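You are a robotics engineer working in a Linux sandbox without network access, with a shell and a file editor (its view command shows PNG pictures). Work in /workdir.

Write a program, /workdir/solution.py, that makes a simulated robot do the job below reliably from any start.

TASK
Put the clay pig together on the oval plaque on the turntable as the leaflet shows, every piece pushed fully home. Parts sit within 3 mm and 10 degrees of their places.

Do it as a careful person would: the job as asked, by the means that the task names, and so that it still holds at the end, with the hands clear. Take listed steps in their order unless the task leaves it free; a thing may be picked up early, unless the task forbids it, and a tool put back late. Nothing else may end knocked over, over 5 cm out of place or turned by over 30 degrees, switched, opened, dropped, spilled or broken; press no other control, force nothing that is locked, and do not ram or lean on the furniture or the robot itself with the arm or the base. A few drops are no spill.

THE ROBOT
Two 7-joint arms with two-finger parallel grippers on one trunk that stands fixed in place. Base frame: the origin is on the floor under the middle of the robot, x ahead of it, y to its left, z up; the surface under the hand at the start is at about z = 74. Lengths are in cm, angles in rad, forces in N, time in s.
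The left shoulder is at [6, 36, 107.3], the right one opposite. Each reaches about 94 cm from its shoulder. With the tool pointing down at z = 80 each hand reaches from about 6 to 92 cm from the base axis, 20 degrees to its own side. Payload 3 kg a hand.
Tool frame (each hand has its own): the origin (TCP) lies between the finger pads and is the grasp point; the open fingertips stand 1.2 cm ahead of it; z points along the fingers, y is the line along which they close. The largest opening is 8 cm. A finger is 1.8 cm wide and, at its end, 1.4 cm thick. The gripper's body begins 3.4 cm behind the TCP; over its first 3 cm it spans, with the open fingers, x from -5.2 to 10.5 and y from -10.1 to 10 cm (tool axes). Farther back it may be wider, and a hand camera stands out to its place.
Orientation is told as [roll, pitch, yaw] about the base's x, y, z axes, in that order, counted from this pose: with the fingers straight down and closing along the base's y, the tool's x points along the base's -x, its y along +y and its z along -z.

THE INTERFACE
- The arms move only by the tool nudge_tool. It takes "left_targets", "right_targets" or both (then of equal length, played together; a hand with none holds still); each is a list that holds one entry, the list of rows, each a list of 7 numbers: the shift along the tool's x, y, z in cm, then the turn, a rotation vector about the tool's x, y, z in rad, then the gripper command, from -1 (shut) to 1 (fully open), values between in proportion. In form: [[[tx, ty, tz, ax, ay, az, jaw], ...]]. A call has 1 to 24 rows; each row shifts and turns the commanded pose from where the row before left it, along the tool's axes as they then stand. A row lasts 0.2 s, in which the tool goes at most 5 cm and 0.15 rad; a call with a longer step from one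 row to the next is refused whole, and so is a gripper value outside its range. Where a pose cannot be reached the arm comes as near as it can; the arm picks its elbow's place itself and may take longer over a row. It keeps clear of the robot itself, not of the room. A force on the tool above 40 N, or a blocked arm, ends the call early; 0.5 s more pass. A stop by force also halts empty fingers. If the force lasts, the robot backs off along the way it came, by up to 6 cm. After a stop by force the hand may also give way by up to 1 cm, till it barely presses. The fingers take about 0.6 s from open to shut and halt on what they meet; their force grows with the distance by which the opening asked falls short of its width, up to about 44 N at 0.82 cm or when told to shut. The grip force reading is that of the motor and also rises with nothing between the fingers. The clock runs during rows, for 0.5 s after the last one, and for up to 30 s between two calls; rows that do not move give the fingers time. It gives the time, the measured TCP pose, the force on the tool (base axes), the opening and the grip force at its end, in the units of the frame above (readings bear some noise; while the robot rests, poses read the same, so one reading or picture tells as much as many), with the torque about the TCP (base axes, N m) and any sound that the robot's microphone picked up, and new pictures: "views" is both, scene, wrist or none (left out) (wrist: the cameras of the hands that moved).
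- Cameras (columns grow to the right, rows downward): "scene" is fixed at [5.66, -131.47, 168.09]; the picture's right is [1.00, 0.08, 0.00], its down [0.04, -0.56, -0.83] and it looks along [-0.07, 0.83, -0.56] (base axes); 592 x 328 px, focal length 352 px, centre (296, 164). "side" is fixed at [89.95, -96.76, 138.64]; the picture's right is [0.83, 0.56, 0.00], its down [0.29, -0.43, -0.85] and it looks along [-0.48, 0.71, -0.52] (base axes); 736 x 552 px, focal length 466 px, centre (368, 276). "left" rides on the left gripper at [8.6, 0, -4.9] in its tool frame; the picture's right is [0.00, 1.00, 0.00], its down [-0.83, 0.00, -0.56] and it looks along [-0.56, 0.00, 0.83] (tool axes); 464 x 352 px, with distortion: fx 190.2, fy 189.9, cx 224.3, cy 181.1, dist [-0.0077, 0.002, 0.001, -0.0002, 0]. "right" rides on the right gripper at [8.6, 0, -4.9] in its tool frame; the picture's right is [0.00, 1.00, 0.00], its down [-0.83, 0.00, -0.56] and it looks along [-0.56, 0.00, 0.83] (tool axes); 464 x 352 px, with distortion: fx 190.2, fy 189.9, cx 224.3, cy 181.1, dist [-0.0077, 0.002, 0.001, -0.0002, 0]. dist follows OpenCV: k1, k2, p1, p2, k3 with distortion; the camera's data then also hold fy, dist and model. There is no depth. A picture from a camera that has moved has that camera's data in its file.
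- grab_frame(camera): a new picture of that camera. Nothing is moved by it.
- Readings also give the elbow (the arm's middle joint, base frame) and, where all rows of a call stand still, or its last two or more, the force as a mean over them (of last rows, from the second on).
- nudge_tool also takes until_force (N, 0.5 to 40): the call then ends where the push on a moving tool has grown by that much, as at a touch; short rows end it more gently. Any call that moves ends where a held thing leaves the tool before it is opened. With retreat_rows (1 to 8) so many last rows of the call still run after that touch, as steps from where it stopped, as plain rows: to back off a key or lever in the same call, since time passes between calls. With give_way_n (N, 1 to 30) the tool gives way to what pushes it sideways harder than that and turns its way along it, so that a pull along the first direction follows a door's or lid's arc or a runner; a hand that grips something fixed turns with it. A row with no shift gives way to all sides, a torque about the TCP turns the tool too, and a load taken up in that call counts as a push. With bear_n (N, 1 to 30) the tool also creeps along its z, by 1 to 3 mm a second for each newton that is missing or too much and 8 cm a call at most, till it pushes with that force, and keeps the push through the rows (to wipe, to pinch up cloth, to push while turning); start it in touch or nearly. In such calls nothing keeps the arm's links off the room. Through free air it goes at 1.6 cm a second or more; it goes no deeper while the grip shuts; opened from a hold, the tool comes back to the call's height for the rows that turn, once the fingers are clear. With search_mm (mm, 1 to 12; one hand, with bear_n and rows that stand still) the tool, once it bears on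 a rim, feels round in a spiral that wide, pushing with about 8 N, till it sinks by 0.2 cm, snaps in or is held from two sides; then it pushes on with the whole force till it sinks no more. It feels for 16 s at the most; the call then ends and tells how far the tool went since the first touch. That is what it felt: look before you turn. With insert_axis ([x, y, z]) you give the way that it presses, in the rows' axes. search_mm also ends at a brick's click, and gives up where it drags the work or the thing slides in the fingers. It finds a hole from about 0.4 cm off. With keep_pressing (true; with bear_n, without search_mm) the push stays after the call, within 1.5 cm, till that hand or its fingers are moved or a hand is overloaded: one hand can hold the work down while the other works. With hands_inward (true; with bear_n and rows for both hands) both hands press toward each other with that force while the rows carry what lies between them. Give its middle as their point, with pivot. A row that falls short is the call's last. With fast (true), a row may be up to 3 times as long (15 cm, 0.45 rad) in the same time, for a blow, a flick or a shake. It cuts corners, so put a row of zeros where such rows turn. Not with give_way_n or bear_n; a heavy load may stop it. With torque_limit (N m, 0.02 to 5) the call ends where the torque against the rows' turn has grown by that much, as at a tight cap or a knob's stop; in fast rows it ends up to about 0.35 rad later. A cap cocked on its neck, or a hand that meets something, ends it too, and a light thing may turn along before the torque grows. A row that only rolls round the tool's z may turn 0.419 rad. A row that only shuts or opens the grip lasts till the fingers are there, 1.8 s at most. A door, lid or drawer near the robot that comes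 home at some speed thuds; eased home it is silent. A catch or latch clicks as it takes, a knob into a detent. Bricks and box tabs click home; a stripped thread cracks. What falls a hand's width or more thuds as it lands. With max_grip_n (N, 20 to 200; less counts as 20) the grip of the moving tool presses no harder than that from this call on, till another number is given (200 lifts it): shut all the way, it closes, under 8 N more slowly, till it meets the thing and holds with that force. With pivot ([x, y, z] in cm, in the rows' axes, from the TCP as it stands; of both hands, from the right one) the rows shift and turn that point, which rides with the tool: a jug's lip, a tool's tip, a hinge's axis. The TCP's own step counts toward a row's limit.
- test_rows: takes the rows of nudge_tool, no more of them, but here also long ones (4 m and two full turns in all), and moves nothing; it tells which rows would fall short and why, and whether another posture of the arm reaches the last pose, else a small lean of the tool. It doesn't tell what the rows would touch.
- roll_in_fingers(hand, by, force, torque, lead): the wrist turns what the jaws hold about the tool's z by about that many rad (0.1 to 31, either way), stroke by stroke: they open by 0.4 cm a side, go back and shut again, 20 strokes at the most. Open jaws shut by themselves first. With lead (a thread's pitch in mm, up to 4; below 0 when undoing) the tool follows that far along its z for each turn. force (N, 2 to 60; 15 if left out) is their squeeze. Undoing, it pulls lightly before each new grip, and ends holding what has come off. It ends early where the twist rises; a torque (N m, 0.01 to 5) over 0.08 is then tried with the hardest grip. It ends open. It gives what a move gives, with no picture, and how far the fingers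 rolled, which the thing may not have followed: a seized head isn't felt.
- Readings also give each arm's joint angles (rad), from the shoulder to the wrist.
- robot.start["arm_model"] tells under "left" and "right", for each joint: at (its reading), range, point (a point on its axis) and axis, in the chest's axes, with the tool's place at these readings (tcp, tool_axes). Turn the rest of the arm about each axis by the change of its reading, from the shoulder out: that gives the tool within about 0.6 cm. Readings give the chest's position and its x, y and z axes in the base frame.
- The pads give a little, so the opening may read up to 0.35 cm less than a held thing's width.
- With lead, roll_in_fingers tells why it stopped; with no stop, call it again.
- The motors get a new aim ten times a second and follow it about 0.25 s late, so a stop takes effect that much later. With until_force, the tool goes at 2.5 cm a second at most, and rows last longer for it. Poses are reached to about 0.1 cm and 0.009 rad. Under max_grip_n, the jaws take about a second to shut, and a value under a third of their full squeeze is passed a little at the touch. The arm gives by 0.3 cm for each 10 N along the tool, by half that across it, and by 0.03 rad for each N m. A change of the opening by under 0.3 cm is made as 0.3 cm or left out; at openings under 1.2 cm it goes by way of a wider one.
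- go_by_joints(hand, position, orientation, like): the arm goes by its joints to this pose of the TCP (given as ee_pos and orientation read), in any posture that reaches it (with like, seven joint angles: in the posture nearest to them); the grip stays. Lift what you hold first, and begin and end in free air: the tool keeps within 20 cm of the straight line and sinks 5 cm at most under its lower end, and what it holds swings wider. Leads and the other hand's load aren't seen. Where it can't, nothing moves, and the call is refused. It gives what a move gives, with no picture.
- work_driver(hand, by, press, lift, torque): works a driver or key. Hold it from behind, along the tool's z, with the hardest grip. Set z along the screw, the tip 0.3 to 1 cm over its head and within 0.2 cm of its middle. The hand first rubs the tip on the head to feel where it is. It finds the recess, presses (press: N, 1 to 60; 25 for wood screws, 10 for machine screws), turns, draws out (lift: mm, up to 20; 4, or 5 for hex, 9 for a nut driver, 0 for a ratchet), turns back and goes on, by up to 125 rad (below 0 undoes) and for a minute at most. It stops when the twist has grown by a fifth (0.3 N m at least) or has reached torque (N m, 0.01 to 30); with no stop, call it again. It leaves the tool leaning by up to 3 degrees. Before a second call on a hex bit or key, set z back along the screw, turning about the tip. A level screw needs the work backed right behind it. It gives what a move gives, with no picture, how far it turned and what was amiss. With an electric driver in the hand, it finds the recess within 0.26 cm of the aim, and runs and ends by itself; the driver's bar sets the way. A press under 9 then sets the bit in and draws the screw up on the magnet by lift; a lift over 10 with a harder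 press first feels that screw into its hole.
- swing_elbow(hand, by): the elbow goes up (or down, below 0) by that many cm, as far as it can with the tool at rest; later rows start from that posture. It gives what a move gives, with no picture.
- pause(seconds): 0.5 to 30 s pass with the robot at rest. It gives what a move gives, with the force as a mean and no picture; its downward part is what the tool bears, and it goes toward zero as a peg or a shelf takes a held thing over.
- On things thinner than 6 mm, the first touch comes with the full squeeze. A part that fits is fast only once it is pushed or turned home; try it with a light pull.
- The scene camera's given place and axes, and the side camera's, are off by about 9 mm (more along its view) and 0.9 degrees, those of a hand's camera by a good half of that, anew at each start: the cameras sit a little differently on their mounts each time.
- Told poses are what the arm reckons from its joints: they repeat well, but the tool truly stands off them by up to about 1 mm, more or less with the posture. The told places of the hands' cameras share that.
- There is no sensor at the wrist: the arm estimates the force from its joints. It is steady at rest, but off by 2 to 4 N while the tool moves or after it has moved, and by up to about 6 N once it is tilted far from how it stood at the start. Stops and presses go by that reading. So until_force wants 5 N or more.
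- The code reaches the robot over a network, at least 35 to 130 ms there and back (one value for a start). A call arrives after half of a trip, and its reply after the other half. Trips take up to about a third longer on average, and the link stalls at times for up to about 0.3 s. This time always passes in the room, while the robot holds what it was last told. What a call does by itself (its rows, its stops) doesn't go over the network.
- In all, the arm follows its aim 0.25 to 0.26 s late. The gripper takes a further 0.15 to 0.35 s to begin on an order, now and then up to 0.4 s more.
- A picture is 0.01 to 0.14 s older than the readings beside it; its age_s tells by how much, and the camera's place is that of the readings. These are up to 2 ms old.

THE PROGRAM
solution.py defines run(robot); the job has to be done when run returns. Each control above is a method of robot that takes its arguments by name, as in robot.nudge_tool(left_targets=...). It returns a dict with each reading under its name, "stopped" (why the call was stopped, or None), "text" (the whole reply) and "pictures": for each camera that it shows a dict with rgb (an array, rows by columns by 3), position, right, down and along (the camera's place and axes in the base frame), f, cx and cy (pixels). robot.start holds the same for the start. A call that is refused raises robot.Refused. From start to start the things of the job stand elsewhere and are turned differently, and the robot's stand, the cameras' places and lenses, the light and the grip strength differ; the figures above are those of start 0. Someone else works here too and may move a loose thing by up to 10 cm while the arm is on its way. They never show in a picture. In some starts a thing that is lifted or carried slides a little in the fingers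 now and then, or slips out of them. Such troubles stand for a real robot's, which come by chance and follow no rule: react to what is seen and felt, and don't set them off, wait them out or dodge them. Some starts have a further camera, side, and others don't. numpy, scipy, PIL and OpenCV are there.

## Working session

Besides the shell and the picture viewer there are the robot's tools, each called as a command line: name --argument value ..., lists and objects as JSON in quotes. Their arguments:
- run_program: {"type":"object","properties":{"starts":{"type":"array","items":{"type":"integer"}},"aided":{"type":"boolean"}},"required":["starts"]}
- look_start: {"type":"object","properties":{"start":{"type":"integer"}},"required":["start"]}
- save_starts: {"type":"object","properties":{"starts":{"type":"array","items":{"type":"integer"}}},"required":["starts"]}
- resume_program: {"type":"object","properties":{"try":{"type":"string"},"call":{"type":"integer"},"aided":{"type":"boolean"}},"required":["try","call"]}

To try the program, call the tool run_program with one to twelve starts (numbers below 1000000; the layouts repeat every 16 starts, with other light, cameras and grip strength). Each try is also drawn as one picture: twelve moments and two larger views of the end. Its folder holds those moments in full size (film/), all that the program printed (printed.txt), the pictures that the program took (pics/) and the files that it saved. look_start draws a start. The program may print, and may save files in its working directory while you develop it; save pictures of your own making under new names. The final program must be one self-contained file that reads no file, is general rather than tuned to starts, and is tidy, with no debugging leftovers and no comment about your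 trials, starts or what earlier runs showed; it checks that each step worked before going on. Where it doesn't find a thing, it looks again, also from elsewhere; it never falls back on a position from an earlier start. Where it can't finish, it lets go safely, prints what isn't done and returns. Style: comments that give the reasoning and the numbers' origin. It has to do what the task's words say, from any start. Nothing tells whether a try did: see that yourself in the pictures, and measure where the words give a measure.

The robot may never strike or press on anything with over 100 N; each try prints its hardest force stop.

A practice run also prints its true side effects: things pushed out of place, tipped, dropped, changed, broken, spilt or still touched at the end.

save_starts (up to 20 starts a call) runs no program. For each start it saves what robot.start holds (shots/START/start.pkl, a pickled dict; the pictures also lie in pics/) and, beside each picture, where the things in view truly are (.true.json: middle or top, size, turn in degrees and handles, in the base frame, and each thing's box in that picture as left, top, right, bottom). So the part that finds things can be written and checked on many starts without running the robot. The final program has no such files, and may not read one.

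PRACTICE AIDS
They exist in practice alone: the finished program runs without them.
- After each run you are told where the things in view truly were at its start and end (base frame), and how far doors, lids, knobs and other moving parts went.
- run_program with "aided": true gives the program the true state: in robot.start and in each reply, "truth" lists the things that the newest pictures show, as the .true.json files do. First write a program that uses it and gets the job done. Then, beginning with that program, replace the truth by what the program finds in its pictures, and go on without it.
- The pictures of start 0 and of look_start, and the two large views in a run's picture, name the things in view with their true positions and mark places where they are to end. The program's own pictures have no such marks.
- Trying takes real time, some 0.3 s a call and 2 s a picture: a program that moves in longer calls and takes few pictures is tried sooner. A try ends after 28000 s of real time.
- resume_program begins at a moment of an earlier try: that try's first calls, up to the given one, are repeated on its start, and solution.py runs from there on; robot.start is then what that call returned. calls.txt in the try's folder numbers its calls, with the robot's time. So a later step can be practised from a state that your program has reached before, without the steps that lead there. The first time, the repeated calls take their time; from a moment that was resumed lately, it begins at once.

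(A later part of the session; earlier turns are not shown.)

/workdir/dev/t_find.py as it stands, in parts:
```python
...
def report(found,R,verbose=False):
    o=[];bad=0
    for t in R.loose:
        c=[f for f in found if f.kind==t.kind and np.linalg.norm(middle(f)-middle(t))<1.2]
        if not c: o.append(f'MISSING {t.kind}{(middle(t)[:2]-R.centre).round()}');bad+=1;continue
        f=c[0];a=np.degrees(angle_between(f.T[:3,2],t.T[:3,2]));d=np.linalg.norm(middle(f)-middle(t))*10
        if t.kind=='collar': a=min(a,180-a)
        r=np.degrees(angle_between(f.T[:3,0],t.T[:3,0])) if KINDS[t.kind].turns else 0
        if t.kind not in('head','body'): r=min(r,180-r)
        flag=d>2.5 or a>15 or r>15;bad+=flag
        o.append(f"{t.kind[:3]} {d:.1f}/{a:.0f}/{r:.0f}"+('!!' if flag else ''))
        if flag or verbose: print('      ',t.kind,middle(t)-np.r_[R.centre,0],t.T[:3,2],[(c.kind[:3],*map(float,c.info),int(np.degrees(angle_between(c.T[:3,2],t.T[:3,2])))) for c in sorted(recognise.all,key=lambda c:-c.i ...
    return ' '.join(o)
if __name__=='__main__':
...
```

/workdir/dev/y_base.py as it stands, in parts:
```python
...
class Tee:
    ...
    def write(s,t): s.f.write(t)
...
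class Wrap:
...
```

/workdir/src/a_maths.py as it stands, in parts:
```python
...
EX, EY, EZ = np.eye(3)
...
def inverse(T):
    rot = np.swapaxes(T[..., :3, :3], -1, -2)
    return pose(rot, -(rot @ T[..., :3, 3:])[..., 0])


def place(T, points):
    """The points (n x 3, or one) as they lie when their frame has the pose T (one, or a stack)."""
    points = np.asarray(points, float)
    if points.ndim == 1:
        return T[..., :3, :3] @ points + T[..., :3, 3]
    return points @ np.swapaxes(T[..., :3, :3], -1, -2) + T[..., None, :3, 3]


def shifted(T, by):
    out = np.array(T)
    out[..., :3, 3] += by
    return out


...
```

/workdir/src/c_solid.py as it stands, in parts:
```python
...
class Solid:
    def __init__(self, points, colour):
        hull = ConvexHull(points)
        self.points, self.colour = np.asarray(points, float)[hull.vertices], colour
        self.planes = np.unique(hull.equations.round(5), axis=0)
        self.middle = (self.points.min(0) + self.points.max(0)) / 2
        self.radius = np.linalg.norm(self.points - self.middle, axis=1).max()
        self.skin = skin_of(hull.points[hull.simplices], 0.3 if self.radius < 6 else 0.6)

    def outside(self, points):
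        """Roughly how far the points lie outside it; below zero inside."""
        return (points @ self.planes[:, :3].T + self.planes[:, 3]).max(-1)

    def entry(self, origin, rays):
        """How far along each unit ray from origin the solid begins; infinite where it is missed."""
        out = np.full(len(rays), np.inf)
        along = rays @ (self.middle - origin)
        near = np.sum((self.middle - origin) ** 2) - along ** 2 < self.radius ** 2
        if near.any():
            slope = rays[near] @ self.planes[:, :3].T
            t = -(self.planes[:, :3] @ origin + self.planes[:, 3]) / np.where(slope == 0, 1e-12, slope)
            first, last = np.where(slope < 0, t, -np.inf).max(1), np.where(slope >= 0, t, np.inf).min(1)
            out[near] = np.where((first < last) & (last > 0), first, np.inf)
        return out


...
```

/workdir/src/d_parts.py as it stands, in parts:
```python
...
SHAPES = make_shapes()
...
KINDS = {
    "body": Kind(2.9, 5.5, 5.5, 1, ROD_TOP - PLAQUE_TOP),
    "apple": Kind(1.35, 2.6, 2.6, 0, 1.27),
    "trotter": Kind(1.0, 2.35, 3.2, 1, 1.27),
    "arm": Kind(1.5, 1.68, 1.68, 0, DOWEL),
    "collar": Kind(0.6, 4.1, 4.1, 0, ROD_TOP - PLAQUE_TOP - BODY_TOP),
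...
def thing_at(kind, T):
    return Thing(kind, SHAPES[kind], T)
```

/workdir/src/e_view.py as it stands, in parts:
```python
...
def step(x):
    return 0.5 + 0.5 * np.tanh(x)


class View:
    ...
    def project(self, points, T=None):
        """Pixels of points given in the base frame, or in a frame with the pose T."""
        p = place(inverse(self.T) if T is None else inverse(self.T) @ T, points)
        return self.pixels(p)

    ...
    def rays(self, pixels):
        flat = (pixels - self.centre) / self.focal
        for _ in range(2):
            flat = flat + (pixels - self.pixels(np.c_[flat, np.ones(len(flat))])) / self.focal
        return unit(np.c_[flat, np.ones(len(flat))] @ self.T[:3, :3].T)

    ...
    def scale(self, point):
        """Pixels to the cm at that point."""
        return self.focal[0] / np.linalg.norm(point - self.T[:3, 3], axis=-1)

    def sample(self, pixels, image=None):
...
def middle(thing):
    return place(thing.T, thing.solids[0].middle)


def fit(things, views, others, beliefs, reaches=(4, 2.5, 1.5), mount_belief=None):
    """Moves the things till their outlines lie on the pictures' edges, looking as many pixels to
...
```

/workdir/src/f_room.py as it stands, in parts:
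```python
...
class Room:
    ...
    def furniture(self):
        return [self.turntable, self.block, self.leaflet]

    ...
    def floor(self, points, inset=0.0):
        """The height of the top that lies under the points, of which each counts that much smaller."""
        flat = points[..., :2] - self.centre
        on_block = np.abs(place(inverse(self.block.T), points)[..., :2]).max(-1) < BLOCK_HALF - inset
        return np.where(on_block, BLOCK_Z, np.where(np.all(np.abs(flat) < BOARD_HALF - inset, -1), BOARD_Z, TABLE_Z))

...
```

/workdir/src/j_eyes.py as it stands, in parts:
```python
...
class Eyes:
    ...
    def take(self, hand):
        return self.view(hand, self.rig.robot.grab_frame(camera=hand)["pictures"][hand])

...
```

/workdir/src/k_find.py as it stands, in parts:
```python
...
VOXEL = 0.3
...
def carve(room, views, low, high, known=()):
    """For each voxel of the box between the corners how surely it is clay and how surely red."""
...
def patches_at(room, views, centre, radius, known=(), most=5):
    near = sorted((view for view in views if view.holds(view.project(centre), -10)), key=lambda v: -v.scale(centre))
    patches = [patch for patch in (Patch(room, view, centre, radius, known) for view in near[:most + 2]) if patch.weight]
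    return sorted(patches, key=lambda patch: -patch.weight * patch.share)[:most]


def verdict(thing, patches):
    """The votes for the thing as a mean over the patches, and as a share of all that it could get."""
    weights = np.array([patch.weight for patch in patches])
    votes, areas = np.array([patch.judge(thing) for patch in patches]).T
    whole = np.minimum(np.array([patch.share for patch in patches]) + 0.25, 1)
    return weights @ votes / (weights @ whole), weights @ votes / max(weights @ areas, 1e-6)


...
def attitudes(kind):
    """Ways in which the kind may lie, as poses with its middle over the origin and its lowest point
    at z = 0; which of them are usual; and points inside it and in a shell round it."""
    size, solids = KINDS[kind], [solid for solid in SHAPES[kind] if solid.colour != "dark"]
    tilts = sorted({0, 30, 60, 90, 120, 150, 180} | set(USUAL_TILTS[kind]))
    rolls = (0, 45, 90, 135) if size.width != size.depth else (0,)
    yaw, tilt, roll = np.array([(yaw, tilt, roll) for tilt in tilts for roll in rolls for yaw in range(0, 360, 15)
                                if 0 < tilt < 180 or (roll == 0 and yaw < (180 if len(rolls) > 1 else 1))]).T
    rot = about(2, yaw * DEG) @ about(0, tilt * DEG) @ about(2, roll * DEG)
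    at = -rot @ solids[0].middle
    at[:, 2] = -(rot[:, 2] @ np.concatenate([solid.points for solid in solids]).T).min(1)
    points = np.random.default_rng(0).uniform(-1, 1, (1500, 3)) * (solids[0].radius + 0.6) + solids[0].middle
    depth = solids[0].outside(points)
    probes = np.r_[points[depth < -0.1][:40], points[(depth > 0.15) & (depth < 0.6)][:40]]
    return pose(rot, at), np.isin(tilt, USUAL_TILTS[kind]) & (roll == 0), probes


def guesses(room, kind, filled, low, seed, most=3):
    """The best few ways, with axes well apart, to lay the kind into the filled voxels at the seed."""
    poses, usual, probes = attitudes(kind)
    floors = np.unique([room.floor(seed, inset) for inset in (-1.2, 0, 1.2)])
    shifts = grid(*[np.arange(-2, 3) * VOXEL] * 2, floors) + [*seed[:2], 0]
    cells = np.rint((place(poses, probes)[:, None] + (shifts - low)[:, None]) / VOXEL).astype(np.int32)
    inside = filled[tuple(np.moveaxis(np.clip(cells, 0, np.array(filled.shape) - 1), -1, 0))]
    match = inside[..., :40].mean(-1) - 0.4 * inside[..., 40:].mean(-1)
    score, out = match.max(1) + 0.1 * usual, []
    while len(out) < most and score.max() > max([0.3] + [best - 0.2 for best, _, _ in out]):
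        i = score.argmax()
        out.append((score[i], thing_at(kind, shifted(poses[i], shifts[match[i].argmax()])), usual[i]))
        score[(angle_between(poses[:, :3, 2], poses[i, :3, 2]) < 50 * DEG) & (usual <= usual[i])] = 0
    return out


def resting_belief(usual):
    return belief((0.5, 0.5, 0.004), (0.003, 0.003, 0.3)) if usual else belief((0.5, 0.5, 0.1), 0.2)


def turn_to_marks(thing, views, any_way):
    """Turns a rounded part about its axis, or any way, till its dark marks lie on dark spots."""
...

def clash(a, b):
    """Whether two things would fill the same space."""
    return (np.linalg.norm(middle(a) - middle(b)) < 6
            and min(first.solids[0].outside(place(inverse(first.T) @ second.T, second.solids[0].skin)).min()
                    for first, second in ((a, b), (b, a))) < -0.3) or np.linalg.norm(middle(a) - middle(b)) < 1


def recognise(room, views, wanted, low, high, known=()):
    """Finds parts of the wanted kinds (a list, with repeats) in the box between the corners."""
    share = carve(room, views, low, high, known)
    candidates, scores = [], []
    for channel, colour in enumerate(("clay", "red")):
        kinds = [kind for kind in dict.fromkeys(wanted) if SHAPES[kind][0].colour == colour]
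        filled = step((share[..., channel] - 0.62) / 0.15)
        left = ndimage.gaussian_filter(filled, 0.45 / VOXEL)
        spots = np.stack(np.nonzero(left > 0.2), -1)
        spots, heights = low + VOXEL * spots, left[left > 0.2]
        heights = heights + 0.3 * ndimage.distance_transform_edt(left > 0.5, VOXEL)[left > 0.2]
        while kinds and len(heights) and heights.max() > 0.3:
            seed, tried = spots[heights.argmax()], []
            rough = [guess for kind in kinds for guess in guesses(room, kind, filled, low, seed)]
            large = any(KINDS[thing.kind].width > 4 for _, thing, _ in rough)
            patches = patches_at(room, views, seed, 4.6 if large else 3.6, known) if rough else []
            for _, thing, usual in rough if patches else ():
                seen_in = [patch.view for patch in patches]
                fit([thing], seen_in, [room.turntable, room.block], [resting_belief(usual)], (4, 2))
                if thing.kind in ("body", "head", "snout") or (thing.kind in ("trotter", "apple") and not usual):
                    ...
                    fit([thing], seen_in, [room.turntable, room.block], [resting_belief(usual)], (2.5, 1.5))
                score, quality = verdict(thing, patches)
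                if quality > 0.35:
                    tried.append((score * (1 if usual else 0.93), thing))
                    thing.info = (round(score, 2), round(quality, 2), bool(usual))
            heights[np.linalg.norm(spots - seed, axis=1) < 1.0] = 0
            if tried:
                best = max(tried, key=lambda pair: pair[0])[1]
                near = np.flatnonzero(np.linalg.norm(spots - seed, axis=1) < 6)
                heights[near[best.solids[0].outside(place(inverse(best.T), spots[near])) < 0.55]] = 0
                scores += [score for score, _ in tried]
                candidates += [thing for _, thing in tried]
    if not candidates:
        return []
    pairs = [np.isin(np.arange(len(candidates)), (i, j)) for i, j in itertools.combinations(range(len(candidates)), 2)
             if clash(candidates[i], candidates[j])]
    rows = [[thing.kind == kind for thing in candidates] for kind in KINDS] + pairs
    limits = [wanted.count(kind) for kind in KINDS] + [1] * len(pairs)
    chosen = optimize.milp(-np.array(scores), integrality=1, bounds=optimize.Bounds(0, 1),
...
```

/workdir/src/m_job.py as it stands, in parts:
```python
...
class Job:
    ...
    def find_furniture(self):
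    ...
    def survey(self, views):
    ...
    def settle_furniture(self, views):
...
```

View /workdir/v/a.png

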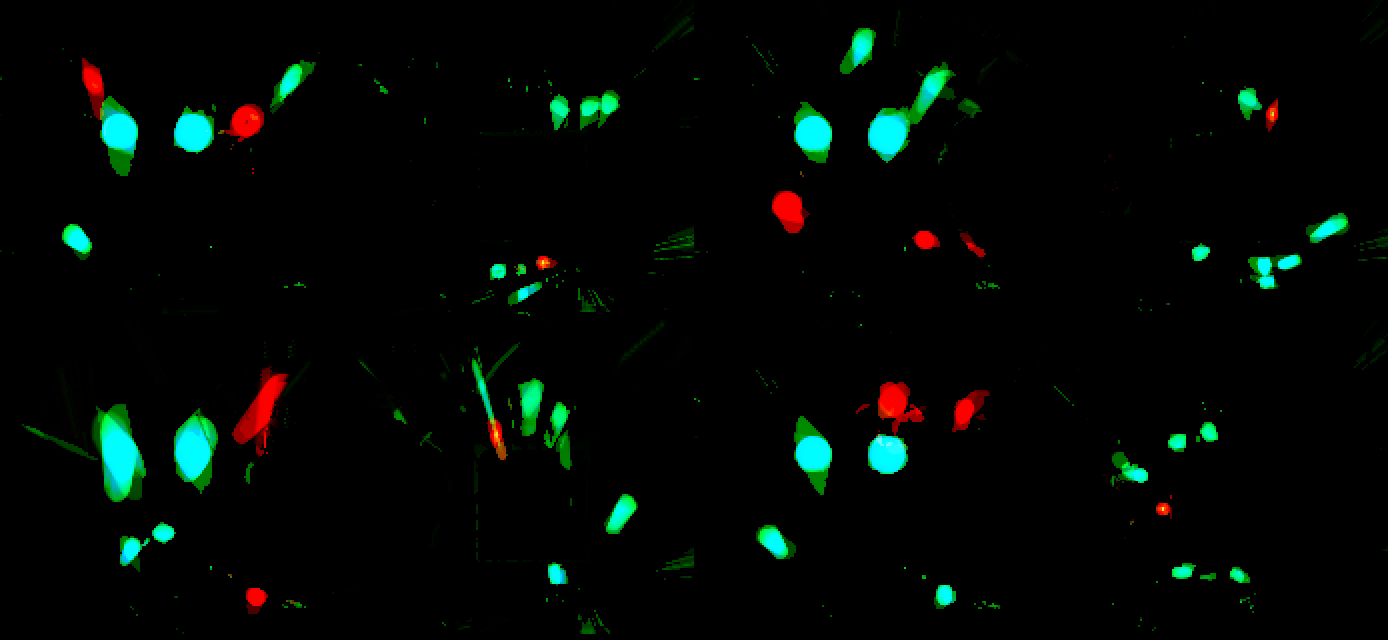

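```bash
cd /workdir; export OPENBLAS_NUM_THREADS=1; python3 - <<'EOF'
s=open('src/k_find.py').read()
a=s.index("        left = ndimage.gaussian_filter");b=s.index("        while kinds and len(heights)")
s=s[:a]+'''        smooth = ndimage.gaussian_filter(filled, 0.45 / VOXEL)
        spots = low + VOXEL * np.argwhere(smooth > 0.25)
        heights = (smooth + 0.3 * ndimage.distance_transform_edt(smooth > 0.5, VOXEL))[smooth > 0.25]
        heights *= spots[:, 2] < room.floor(spots, -1) + 3.1        # no part has its middle higher
'''+s[b:]
s=s.replace('''                near = np.flatnonzero(np.linalg.norm(spots - seed, axis=1) < 6)
                heights[near[best.solids[0].outside(place(inverse(best.T), spots[near])) < 0.55]] = 0
''','''                heights[explained(spots, best, [patch.view for patch in patches])] = 0
''')
s=s.replace('''def clash(a, b):''','''def explained(spots, thing, views):
    """Which of the spots lie before, in or behind the thing in most of the pictures."""
    count = np.zeros(len(spots))
    for view in views:
        mask = np.zeros(view.size[::-1], np.uint8)
        ring = cv2.convexHull(view.project(thing.solids[0].points, thing.T).round().astype(np.int32))
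        cv2.polylines(cv2.fillConvexPoly(mask, ring, 1), [ring], True, 1, int(0.7 * view.scale(middle(thing))) + 1)
        count += view.sample(view.project(spots), mask)
    return count > 0.55 * len(views)


def clash(a, b):''')
s=s.replace('''    return (np.linalg.norm(middle(a) - middle(b)) < 6
            and min(first.solids[0].outside(place(inverse(first.T) @ second.T, second.solids[0].skin)).min()
                    for first, second in ((a, b), (b, a))) < -0.3) or np.linalg.norm(middle(a) - middle(b)) < 1
''','''    (_, small), (_, large) = sorted(((KINDS[a.kind].width, a), (KINDS[b.kind].width, b)), key=lambda pair: pair[0])
    inside = place(inverse(large.T) @ small.T, attitudes(small.kind)[2][:40])
    return np.linalg.norm(middle(a) - middle(b)) < 6 and np.mean(large.solids[0].outside(inside) < 0) > 0.08
''')
s=s.replace('''    cells = np.rint((place(poses, probes)[:, None] + (shifts - low)[:, None]) / VOXEL).astype(np.int32)
    inside = filled[tuple(np.moveaxis(np.clip(cells, 0, np.array(filled.shape) - 1), -1, 0))]
    match = inside[..., :40].mean(-1) - 0.4 * inside[..., 40:].mean(-1)
''','''    strides = np.array(filled.strides) // filled.itemsize
    offsets, bases = ((np.rint(p / VOXEL) @ strides).astype(np.int32) for p in (place(poses, probes), shifts - low))
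    match = np.stack([filled.take(offsets + base, mode="clip") @ np.repeat([0.025, -0.01], 40) for base in bases], 1)
''')
open('src/k_find.py','w').write(s)
s=open('src/c_solid.py').read()
s=s.replace("self.planes = np.unique(hull.equations.round(5), axis=0)","self.planes = np.unique(hull.equations.round(5), axis=0).astype(np.float32)")
s=s.replace('''        near = np.sum((self.middle - origin) ** 2) - along ** 2 < self.radius ** 2
        if near.any():
            slope = rays[near] @ self.planes[:, :3].T
            t = -(self.planes[:, :3] @ origin + self.planes[:, 3]) / np.where(slope == 0, 1e-12, slope)
''','''        hits = np.flatnonzero(np.sum((self.middle - origin) ** 2) - along ** 2 < self.radius ** 2)
        depths = -np.float32(self.planes[:, :3] @ origin + self.planes[:, 3])
        for near in np.array_split(hits, len(hits) * len(depths) // 100000 + 1) if len(hits) else ():
            slope = np.float32(rays[near]) @ self.planes[:, :3].T
            t = depths / np.where(slope == 0, 1e-12, slope)
''')
open('src/c_solid.py','w').write(s)
EOF
(ulimit -v 1500000; python3 dev/t_find.py 013_start0 013_start2 013_start4 013_start7 2>&1 | tail -28)
```

```text
Traceback (most recent call last):
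  File "/workdir/dev/t_find.py", line 19, in <module>
    F=recognise(room,V,[k for k,_ in STEPS],np.r_[room.centre+[-21,-52],73.8],np.r_[room.centre+[27,52],82])
  File "/workdir/src/k_find.py", line 188, in recognise
    rough = [guess for kind in kinds for guess in guesses(room, kind, filled, low, seed)]
                                                  ~~~~~~~^^^^^^^^^^^^^^^^^^^^^^^^^^^^^^^
  File "/workdir/src/k_find.py", line 126, in guesses
    match = np.stack([filled.take(offsets + base, mode="clip") @ np.repeat([0.025, -0.01], 40) for base in bases], 1)
                      ~~~~~~~~~~~~~~~~~~~~~~~~~~~~~~~~~~~~~~~~~^~~~~~~~~~~~~~~~~~~~~~~~~~~~~~~
ValueError: matmul: Input operand 1 has a mismatch in its core dimension 0, with gufunc signature (n?,k),(k,m?)->(n?,m?) (size 80 is different from 77)
```

```bash
cd /workdir; export OPENBLAS_NUM_THREADS=1; sed -i 's/uniform(-1, 1, (1500, 3))/uniform(-1, 1, (2500, 3))/' src/k_find.py
(ulimit -v 1500000; python3 dev/t_find.py 013_start0 013_start2 013_start4 013_start7 2>&1 | tail -28)
```

```text
       snout [-13.93 -22.8   75.62] [ 0.  0. -1.] [('sno', 2.74, 0.63, 1.0, 0), ('sno', 1.68, 0.38, 1.0, 89), ('sno', 1.65, 0.36, 1.0, 89), ('tai', 1.47, 0.41, 1.0, 89), ('tai', 1.4, 0.4, 1.0, 89)]
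013_start0 11.6 156 app 0.3/0/0 MISSING arm[-17. -26.] arm 1.0/1/0 col 0.6/0/0 MISSING ear[ 11. -37.] ear 0.5/0/0 bod 0.6/0/0 hea 0.3/0/0 sno 0.5/0/16!! MISSING trotter[-9. 41.] tro 0.7/0/2 MISSING tail[15. -3.] hat 0.7/0/0
013_start2 17.8 216 app 0.6/0/0 arm 0.6/1/0 arm 0.6/1/0 col 0.8/0/0 MISSING ear[-13. -34.] ear 0.3/6/6 bod 0.7/0/0 hea 0.4/0/0 sno 0.8/0/5 tro 0.7/0/1 tro 1.6/0/6 MISSING tail[-15. -34.] hat 0.7/0/0
       collar [14.9  11.1  75.43] [0. 0. 1.] [('col', 7.49, 0.89, 1.0, 0), ('col', 7.15, 0.7, 0.0, 14), ('app', 5.23, 0.88, 0.0, 47), ('app', 5.22, 0.9, 0.0, 138), ('app', 5.2, 0.89, 0.0, 44)]
       ear [ 17.   -20.3   76.51] [0. 0. 1.] [('ear', 0.9, 0.39, 0.0, 50)]
       trotter [-5.1  27.4  75.95] [0. 0. 1.] [('tro', 5.37, 0.85, 0.0, 48), ('tro', 4.9, 0.81, 1.0, 0), ('tro', 4.75, 0.76, 1.0, 179), ('arm', 3.71, 0.74, 1.0, 90), ('arm', 3.63, 0.73, 1.0, 89)]
       tail [ 12.56 -32.12  75.6 ] [-0.63 -0.78  0.  ] [('ear', 1.66, 0.63, 0.0, 117), ('tai', 1.54, 0.45, 1.0, 17), ('tai', 1.52, 0.44, 1.0, 176)]
013_start4 16.1 199 app 0.8/0/0 arm 0.6/1/0 arm 0.8/2/0 col 11.9/0/0!! ear 0.3/5/5 ear 2.8/51/52!! bod 0.6/0/0 hea 0.9/0/0 MISSING snout[17. -4.] tro 0.9/0/1 tro 0.8/48/47!! tai 0.9/17/0!! hat 0.8/0/0
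013_start7 14.5 146 app 0.9/0/0 arm 0.7/1/0 MISSING arm[-11. -40.] col 0.9/0/0 MISSING ear[  9. -21.] ear 0.3/10/10 bod 0.9/0/0 hea 0.6/0/0 sno 0.8/0/2 tro 0.7/0/3 tro 0.7/0/4 hat 0.8/0/0 tai 0.9/0/0
```

```bash
cd /workdir; export OPENBLAS_NUM_THREADS=1; python3 - <<'EOF'
s=open('src/k_find.py').read()
a=s.index("def explained(");
s=s[:a]+'''def silhouette(thing, view):
    return cv2.convexHull(view.project(thing.solids[0].points, thing.T).astype(np.float32))


def explained(spots, thing, views):
    """Which of the spots lie before, in or behind the thing in most of the pictures."""
    count = np.zeros(len(spots))
    for view in views:
        mask, ring = np.zeros(view.size[::-1], np.uint8), silhouette(thing, view).round().astype(np.int32)
        cv2.polylines(cv2.fillConvexPoly(mask, ring, 1), [ring], True, 1, int(0.7 * view.scale(middle(thing))) + 1)
        count += view.sample(view.project(spots), mask)
    return count > 0.55 * len(views)


@dataclass
class Candidate:
    thing: Thing
    score: float
    views: list

    def overlap(self, second):
        """The share of its pixels that the second one claims as well."""
        rings = [(silhouette(self.thing, view), silhouette(second.thing, view)) for view in self.views]
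        return np.mean([cv2.intersectConvexConvex(a, b)[0] / max(cv2.contourArea(a), 1) for a, b in rings])


def try_shapes(room, rough, patches):
    """Fits the rough guesses at one spot, and returns the best candidate of each kind."""
    views, best = [patch.view for patch in patches], {}
    for _, thing, usual in sorted(rough, key=lambda guess: -guess[0] * guess[1].solids[0].radius):
        if np.pi * thing.solids[0].radius ** 2 < 0.5 * max([0] + [found.score for found in best.values()]):
            continue
        fit([thing], views, [room.turntable, room.block], [resting_belief(usual)], (4, 2))
        if thing.kind in ("body", "head", "snout") or (thing.kind in ("trotter", "apple") and not usual):
            turn_to_marks(thing, views, not usual and thing.kind != "snout")
            fit([thing], views, [room.turntable, room.block], [resting_belief(usual)], (2.5, 1.5))
        score, quality = verdict(thing, patches)
        score *= 1 if usual else 0.9
        thing.info = (round(score, 2), round(quality, 2), bool(usual));recognise.all.append(thing)
        if quality > 0.3 and (thing.kind not in best or score > best[thing.kind].score):
            best[thing.kind] = Candidate(thing, score, views)
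    return list(best.values())


def recognise(room, views, wanted, low, high, known=()):
    """Finds parts of the wanted kinds (a list, with repeats) in the box between the corners."""
    share, found = carve(room, views, low, high, known), []
    recognise.all = []
    for channel, colour in enumerate(("clay", "red")):
        kinds = [kind for kind in dict.fromkeys(wanted) if SHAPES[kind][0].colour == colour]
        filled = step((share[..., channel] - 0.62) / 0.15)
        smooth = ndimage.gaussian_filter(filled, 0.45 / VOXEL)
        spots = low + VOXEL * np.argwhere(smooth > 0.25)
        heights = (smooth + 0.3 * ndimage.distance_transform_edt(smooth > 0.5, VOXEL))[smooth > 0.25]
        heights *= spots[:, 2] < room.floor(spots, -1) + 3.1        # no part has its middle higher
        while kinds and np.any(heights > 0.25):
            seed = spots[heights.argmax()]
            heights[np.linalg.norm(spots - seed, axis=1) < 1.0] = 0
            rough = [guess for kind in kinds for guess in guesses(room, kind, filled, low, seed)]
            large = any(KINDS[thing.kind].width > 4 for _, thing, _ in rough)
            patches = patches_at(room, views, seed, 4.6 if large else 3.6, known) if rough else []
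            tried = try_shapes(room, rough, patches) if patches else []
            if tried:
                best = max(tried, key=lambda candidate: candidate.score)
                heights[explained(spots, best.thing, best.views)] = 0
                found += tried
    if not found:
        return []
    rows = [[candidate.thing.kind == kind for candidate in found] for kind in KINDS]
    rows += [[candidate is a or candidate is b for candidate in found] for a, b in itertools.combinations(found, 2)
             if SHAPES[a.thing.kind][0].colour == SHAPES[b.thing.kind][0].colour
             and np.linalg.norm(middle(a.thing) - middle(b.thing)) < 10 and max(a.overlap(b), b.overlap(a)) > 0.4]
    limits = [wanted.count(kind) for kind in KINDS] + [1] * (len(rows) - len(KINDS))
    chosen = optimize.milp([-candidate.score for candidate in found], integrality=1, bounds=optimize.Bounds(0, 1),
                           constraints=optimize.LinearConstraint(np.array(rows, float), ub=limits)).x
    return [candidate.thing for candidate, taken in zip(found, chosen) if taken > 0.5]
'''
open('src/k_find.py','w').write(s)
s=open('dev/t_find.py').read()
s=s.replace("""        if not c: o.append(f'MISSING {t.kind}{(middle(t)[:2]-R.centre).round()}');bad+=1;continue
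        f=c[0];""","""        f=c[0] if c else thing_at(t.kind,shifted(t.T,9.9*EZ));""")
s=s.replace("""o.append(f"{t.kind[:3]} {d:.1f}/{a:.0f}/{r:.0f}"+('!!' if flag else ''))""","""o.append(f"{t.kind[:3]} {d:.1f}/{a:.0f}/{r:.0f}" if flag else '');E.append(d)""").replace("o=[];bad=0","o=[];bad=0;E=[]").replace("return ' '.join(o)","return ' '.join(filter(None,o))+f' median {np.median(E):.1f}'")
open('dev/t_find.py','w').write(s)
EOF
(ulimit -v 1500000; python3 dev/t_find.py 013_start0 013_start2 013_start4 013_start7 2>&1 | tail -28)
cat > dev/e10.py <<'EOF'
def run(robot):
    sys.stdout=Tee();job=Job(Wrap(robot));t0=time.time();c0=time.process_time()
    job.find_furniture();views=list(job.eyes.first);job.survey(views)
    job.settle_furniture(views)
    print([t.T[:3,3] for t in job.room.furniture()],len(views),'real',time.time()-t0,'cpu',time.process_time()-c0)
EOF
./build_x e10; for s in 3 4; do ./fakerun $s 40 | cut -c1-50 | tr '\n' ' ' | sed 's/go_by  -> //g'; done
```

```text
       ear [ 10.75 -36.58  75.5 ] [ 0.29 -0.96  0.  ] [('tai', 3.3, 0.91, 1.0, 0), ('arm', 3.2, 0.61, 1.0, 0), ('ear', 3.1, 0.64, 1.0, 12), ('tai', 2.76, 0.9, 1.0, 0), ('ear', 2.35, 0.51, 1.0, 107)]
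       snout [-13.93 -22.8   75.62] [ 0.  0. -1.] [('sno', 2.74, 0.63, 1.0, 0), ('sno', 1.68, 0.38, 1.0, 89), ('sno', 1.65, 0.36, 1.0, 89), ('ear', 1.63, 0.35, 1.0, 89), ('ear', 1.6, 0.34, 1.0, 89)]
       trotter [-8.63 40.8  75.95] [0. 0. 1.] [('tro', 5.25, 0.81, 1.0, 179), ('tro', 5.15, 0.91, 0.0, 96), ('tro', 4.65, 0.76, 1.0, 0), ('arm', 4.04, 0.77, 1.0, 89), ('arm', 3.79, 0.73, 1.0, 90)]
       tail [14.96 -3.02 75.6 ] [-0.95  0.33  0.  ] []
013_start0 11.8 214 ear 99.0/0/0 sno 0.5/0/16 tro 1.9/180/0 tai 99.0/0/0 median 0.7
       ear [-13.03 -33.55  75.5 ] [-1.   -0.07  0.  ] [('arm', 3.67, 0.75, 1.0, 1), ('tai', 3.27, 0.95, 1.0, 0), ('ear', 3.04, 0.57, 1.0, 19), ('sno', 2.88, 0.62, 1.0, 97), ('tro', 2.84, 0.48, 1.0, 90)]
013_start2 18.0 323 ear 2.3/20/20 median 0.7
       collar [14.9  11.1  75.43] [0. 0. 1.] [('col', 6.63, 0.89, 1.0, 0), ('col', 6.22, 0.77, 0.0, 6), ('app', 4.53, 0.85, 1.0, 0), ('app', 4.18, 0.9, 0.0, 36), ('app', 4.15, 0.92, 0.0, 142)]
       ear [ 17.   -20.3   76.51] [0. 0. 1.] [('ear', 0.81, 0.39, 0.0, 50), ('ear', 0.73, 0.26, 1.0, 0), ('tai', 0.65, 0.34, 0.0, 57), ('ear', 0.41, 0.2, 0.0, 152), ('tai', 0.37, 0.12, 1.0, 0)]
       snout [16.9  -3.9  75.88] [0. 0. 1.] []
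       trotter [-5.1  27.4  75.95] [0. 0. 1.] [('tro', 4.9, 0.81, 1.0, 0), ('tro', 4.84, 0.85, 0.0, 48), ('tro', 4.75, 0.76, 1.0, 179), ('tro', 4.3, 0.89, 0.0, 27), ('tro', 3.99, 0.72, 1.0, 179)]
       tail [ 12.56 -32.12  75.6 ] [-0.63 -0.78  0.  ] [('tai', 1.54, 0.45, 1.0, 17), ('tai', 1.52, 0.44, 1.0, 176), ('ear', 1.49, 0.63, 0.0, 117), ('ear', 1.25, 0.31, 1.0, 25), ('arm', 0.87, 0.17, 1.0, 10)]
013_start4 18.2 330 col 11.8/0/0 ear 2.8/51/52 sno 99.0/0/0 tro 0.8/0/29 tai 0.9/17/0 median 0.8
       arm [-11.27 -39.67  75.71] [-0.97  0.24  0.02] []
       ear [  8.87 -20.52  75.5 ] [-0.02  1.    0.  ] [('arm', 2.98, 0.61, 1.0, 1), ('ear', 2.36, 0.51, 1.0, 28), ('ear', 2.3, 0.52, 1.0, 115), ('arm', 2.21, 0.48, 1.0, 158), ('tai', 2.08, 0.61, 1.0, 17)]
013_start7 12.6 203 arm 99.0/0/0 ear 99.0/0/0 median 0.8
#1    1.9 r [38.0, -33.0, 108.0] F[0, 0, #2    5.3 l [49.6, 23.24, 91.86] F[0, 0, #4    8.7 l [73.6, 23.24, 91.86] F[0, 0, #6   10.3 l [65.23, 23.24, 90.88] F[0, 0 #8   12.3 l [73.6, 7.24, 91.86] F[0, 0,  #10   16.0 l [49.6, 7.24, 91.86] F[0, 0, #12   20.9 l [60.79, 6.66, 92.26] F[0, 0 #13   25.9 l [71.25, 8.18, 91.86] F[0, 0 #15   28.1 l [76.55, 24.18, 91.39] F[0,  #17   32.8 l [47.25, 24.18, 91.86] F[0,  #19   37.3 l [44.36, 29.55, 100.5] F[0,  #20   41.9 l [38.0, 33.0, 108.0] F[0, 0, #21   45.6 r [59.95, -42.31, 90.98] F[0, #23   50.1 r [77.64, -40.66, 89.81] F[0, #25   54.6 r [58.89, -26.31, 90.98] F[0, #27   56.6 r [58.89, -37.96, 89.81] F[0, #29   59.5 r [70.98, -26.84, 90.98] F[0, #31   63.5 r [49.87, -42.84, 90.98] F[0, #33   65.3 r [49.87, -26.84, 90.98] F[0, [array([ 59.71, -10.35,  80.9 ]), array([ 58.63, - #1    3.1 r [38.0, -33.0, 108.0] F[0, 0, #2    7.2 l [70.23, 37.69, 91.09] F[0, 0 #4   11.6 l [81.29, 22.7, 91.09] F[0, 0, #6   13.2 l [81.29, 38.7, 91.09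] F[0, 0, #8   16.5 l [68.72, 22.02, 91.09] F[0, 0 #10   21.3 l [57.26, 39.5, 91.09] F[0, 0 #12   25.2 l [52.85, 23.5, 90.05] F[0, 0 #14   29.5 l [73.63, 21.2, 105.09] F[0,  #15   31.9 l [81.63, 9.2, 91.09] F[0, 0, #17   35.5 l [76.99, 20.01, 89.82] F[0,  #18   39.1 l [69.43, 33.25, 90.05] F[0,  #20   43.2 l [38.0, 33.0, 108.0] F[0, 0, #21   46.5 r [54.73, -31.31, 104.46] F[0 #22   49.8 r [68.76, -27.61, 90.65] F[0, #24   54.0 r [81.2, -29.1, 90.65] F[0, 0 #26   56.5 r [68.53, -29.84, 90.65] F[0, #28   61.3 r [52.92, -13.1, 89.61] F[0,  #30   65.5 r [81.2, -13.1, 90.65] F[0, 0 #32   70.1 r [52.92, -29.1, 89.61] F[0,  [array([69.96,  4.95, 80.9 ]), array([ 68.81, -23. 
```

```bash
cd /workdir; ls; ls src dev runs; wc -l src/*.py dev/*.py
```

```text
__pycache__
build_x
dev
fakerun
lastlog
log.txt
pics
runs
shots
solution.py
src
start0
tool_truth.py
v
dev:
base.py
cal1.py
e1.py
e10.py
e2.py
e3.py
e4.py
e5.py
e6.py
e7.py
e8.py
e9.py
env.py
fake.py
geo.py
lay2.py
layouts.py
meas1.py
mont.py
ortho0.py
plan_all.py
sf1.py
sf2.py
shapefit.py
sph.py
t_find.py
t_kin.py
x_base.py
y_base.py

runs:
002_start1
003_start0
004_start11
005_start0
006_start0
007_start0
008_start2
009_start2
010_start0
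011_start0
012_start0
013_start0
013_start2
013_start4
013_start7
014_start17
014_start18
014_start19
014_start20
014_start23
014_start25
014_start27
014_start29

src:
a_maths.py
b_kin.py
c_solid.py
d_parts.py
e_view.py
f_room.py
g_rig.py
h_plan.py
i_scene.py
j_eyes.py
k_find.py
m_job.py
   102 src/a_maths.py
    89 src/b_kin.py
    87 src/c_solid.py
   112 src/d_parts.py
   221 src/e_view.py
   164 src/f_room.py
   192 src/g_rig.py
   141 src/h_plan.py
    84 src/i_scene.py
    92 src/j_eyes.py
   232 src/k_find.py
    46 src/m_job.py
    62 dev/base.py
    40 dev/cal1.py
    17 dev/e1.py
     5 dev/e10.py
    11 dev/e2.py
    20 dev/e3.py
    33 dev/e4.py
    25 dev/e5.py
    21 dev/e6.py
    11 dev/e7.py
    14 dev/e8.py
    14 dev/e9.py
    32 dev/env.py
    46 dev/fake.py
    34 dev/geo.py
     9 dev/lay2.py
    20 dev/layouts.py
    45 dev/meas1.py
     6 dev/mont.py
    17 dev/ortho0.py
    18 dev/plan_all.py
    36 dev/sf1.py
    26 dev/sf2.py
    73 dev/shapefit.py
    20 dev/sph.py
    19 dev/t_find.py
    19 dev/t_kin.py
    55 dev/x_base.py
    44 dev/y_base.py
  2354 total
```

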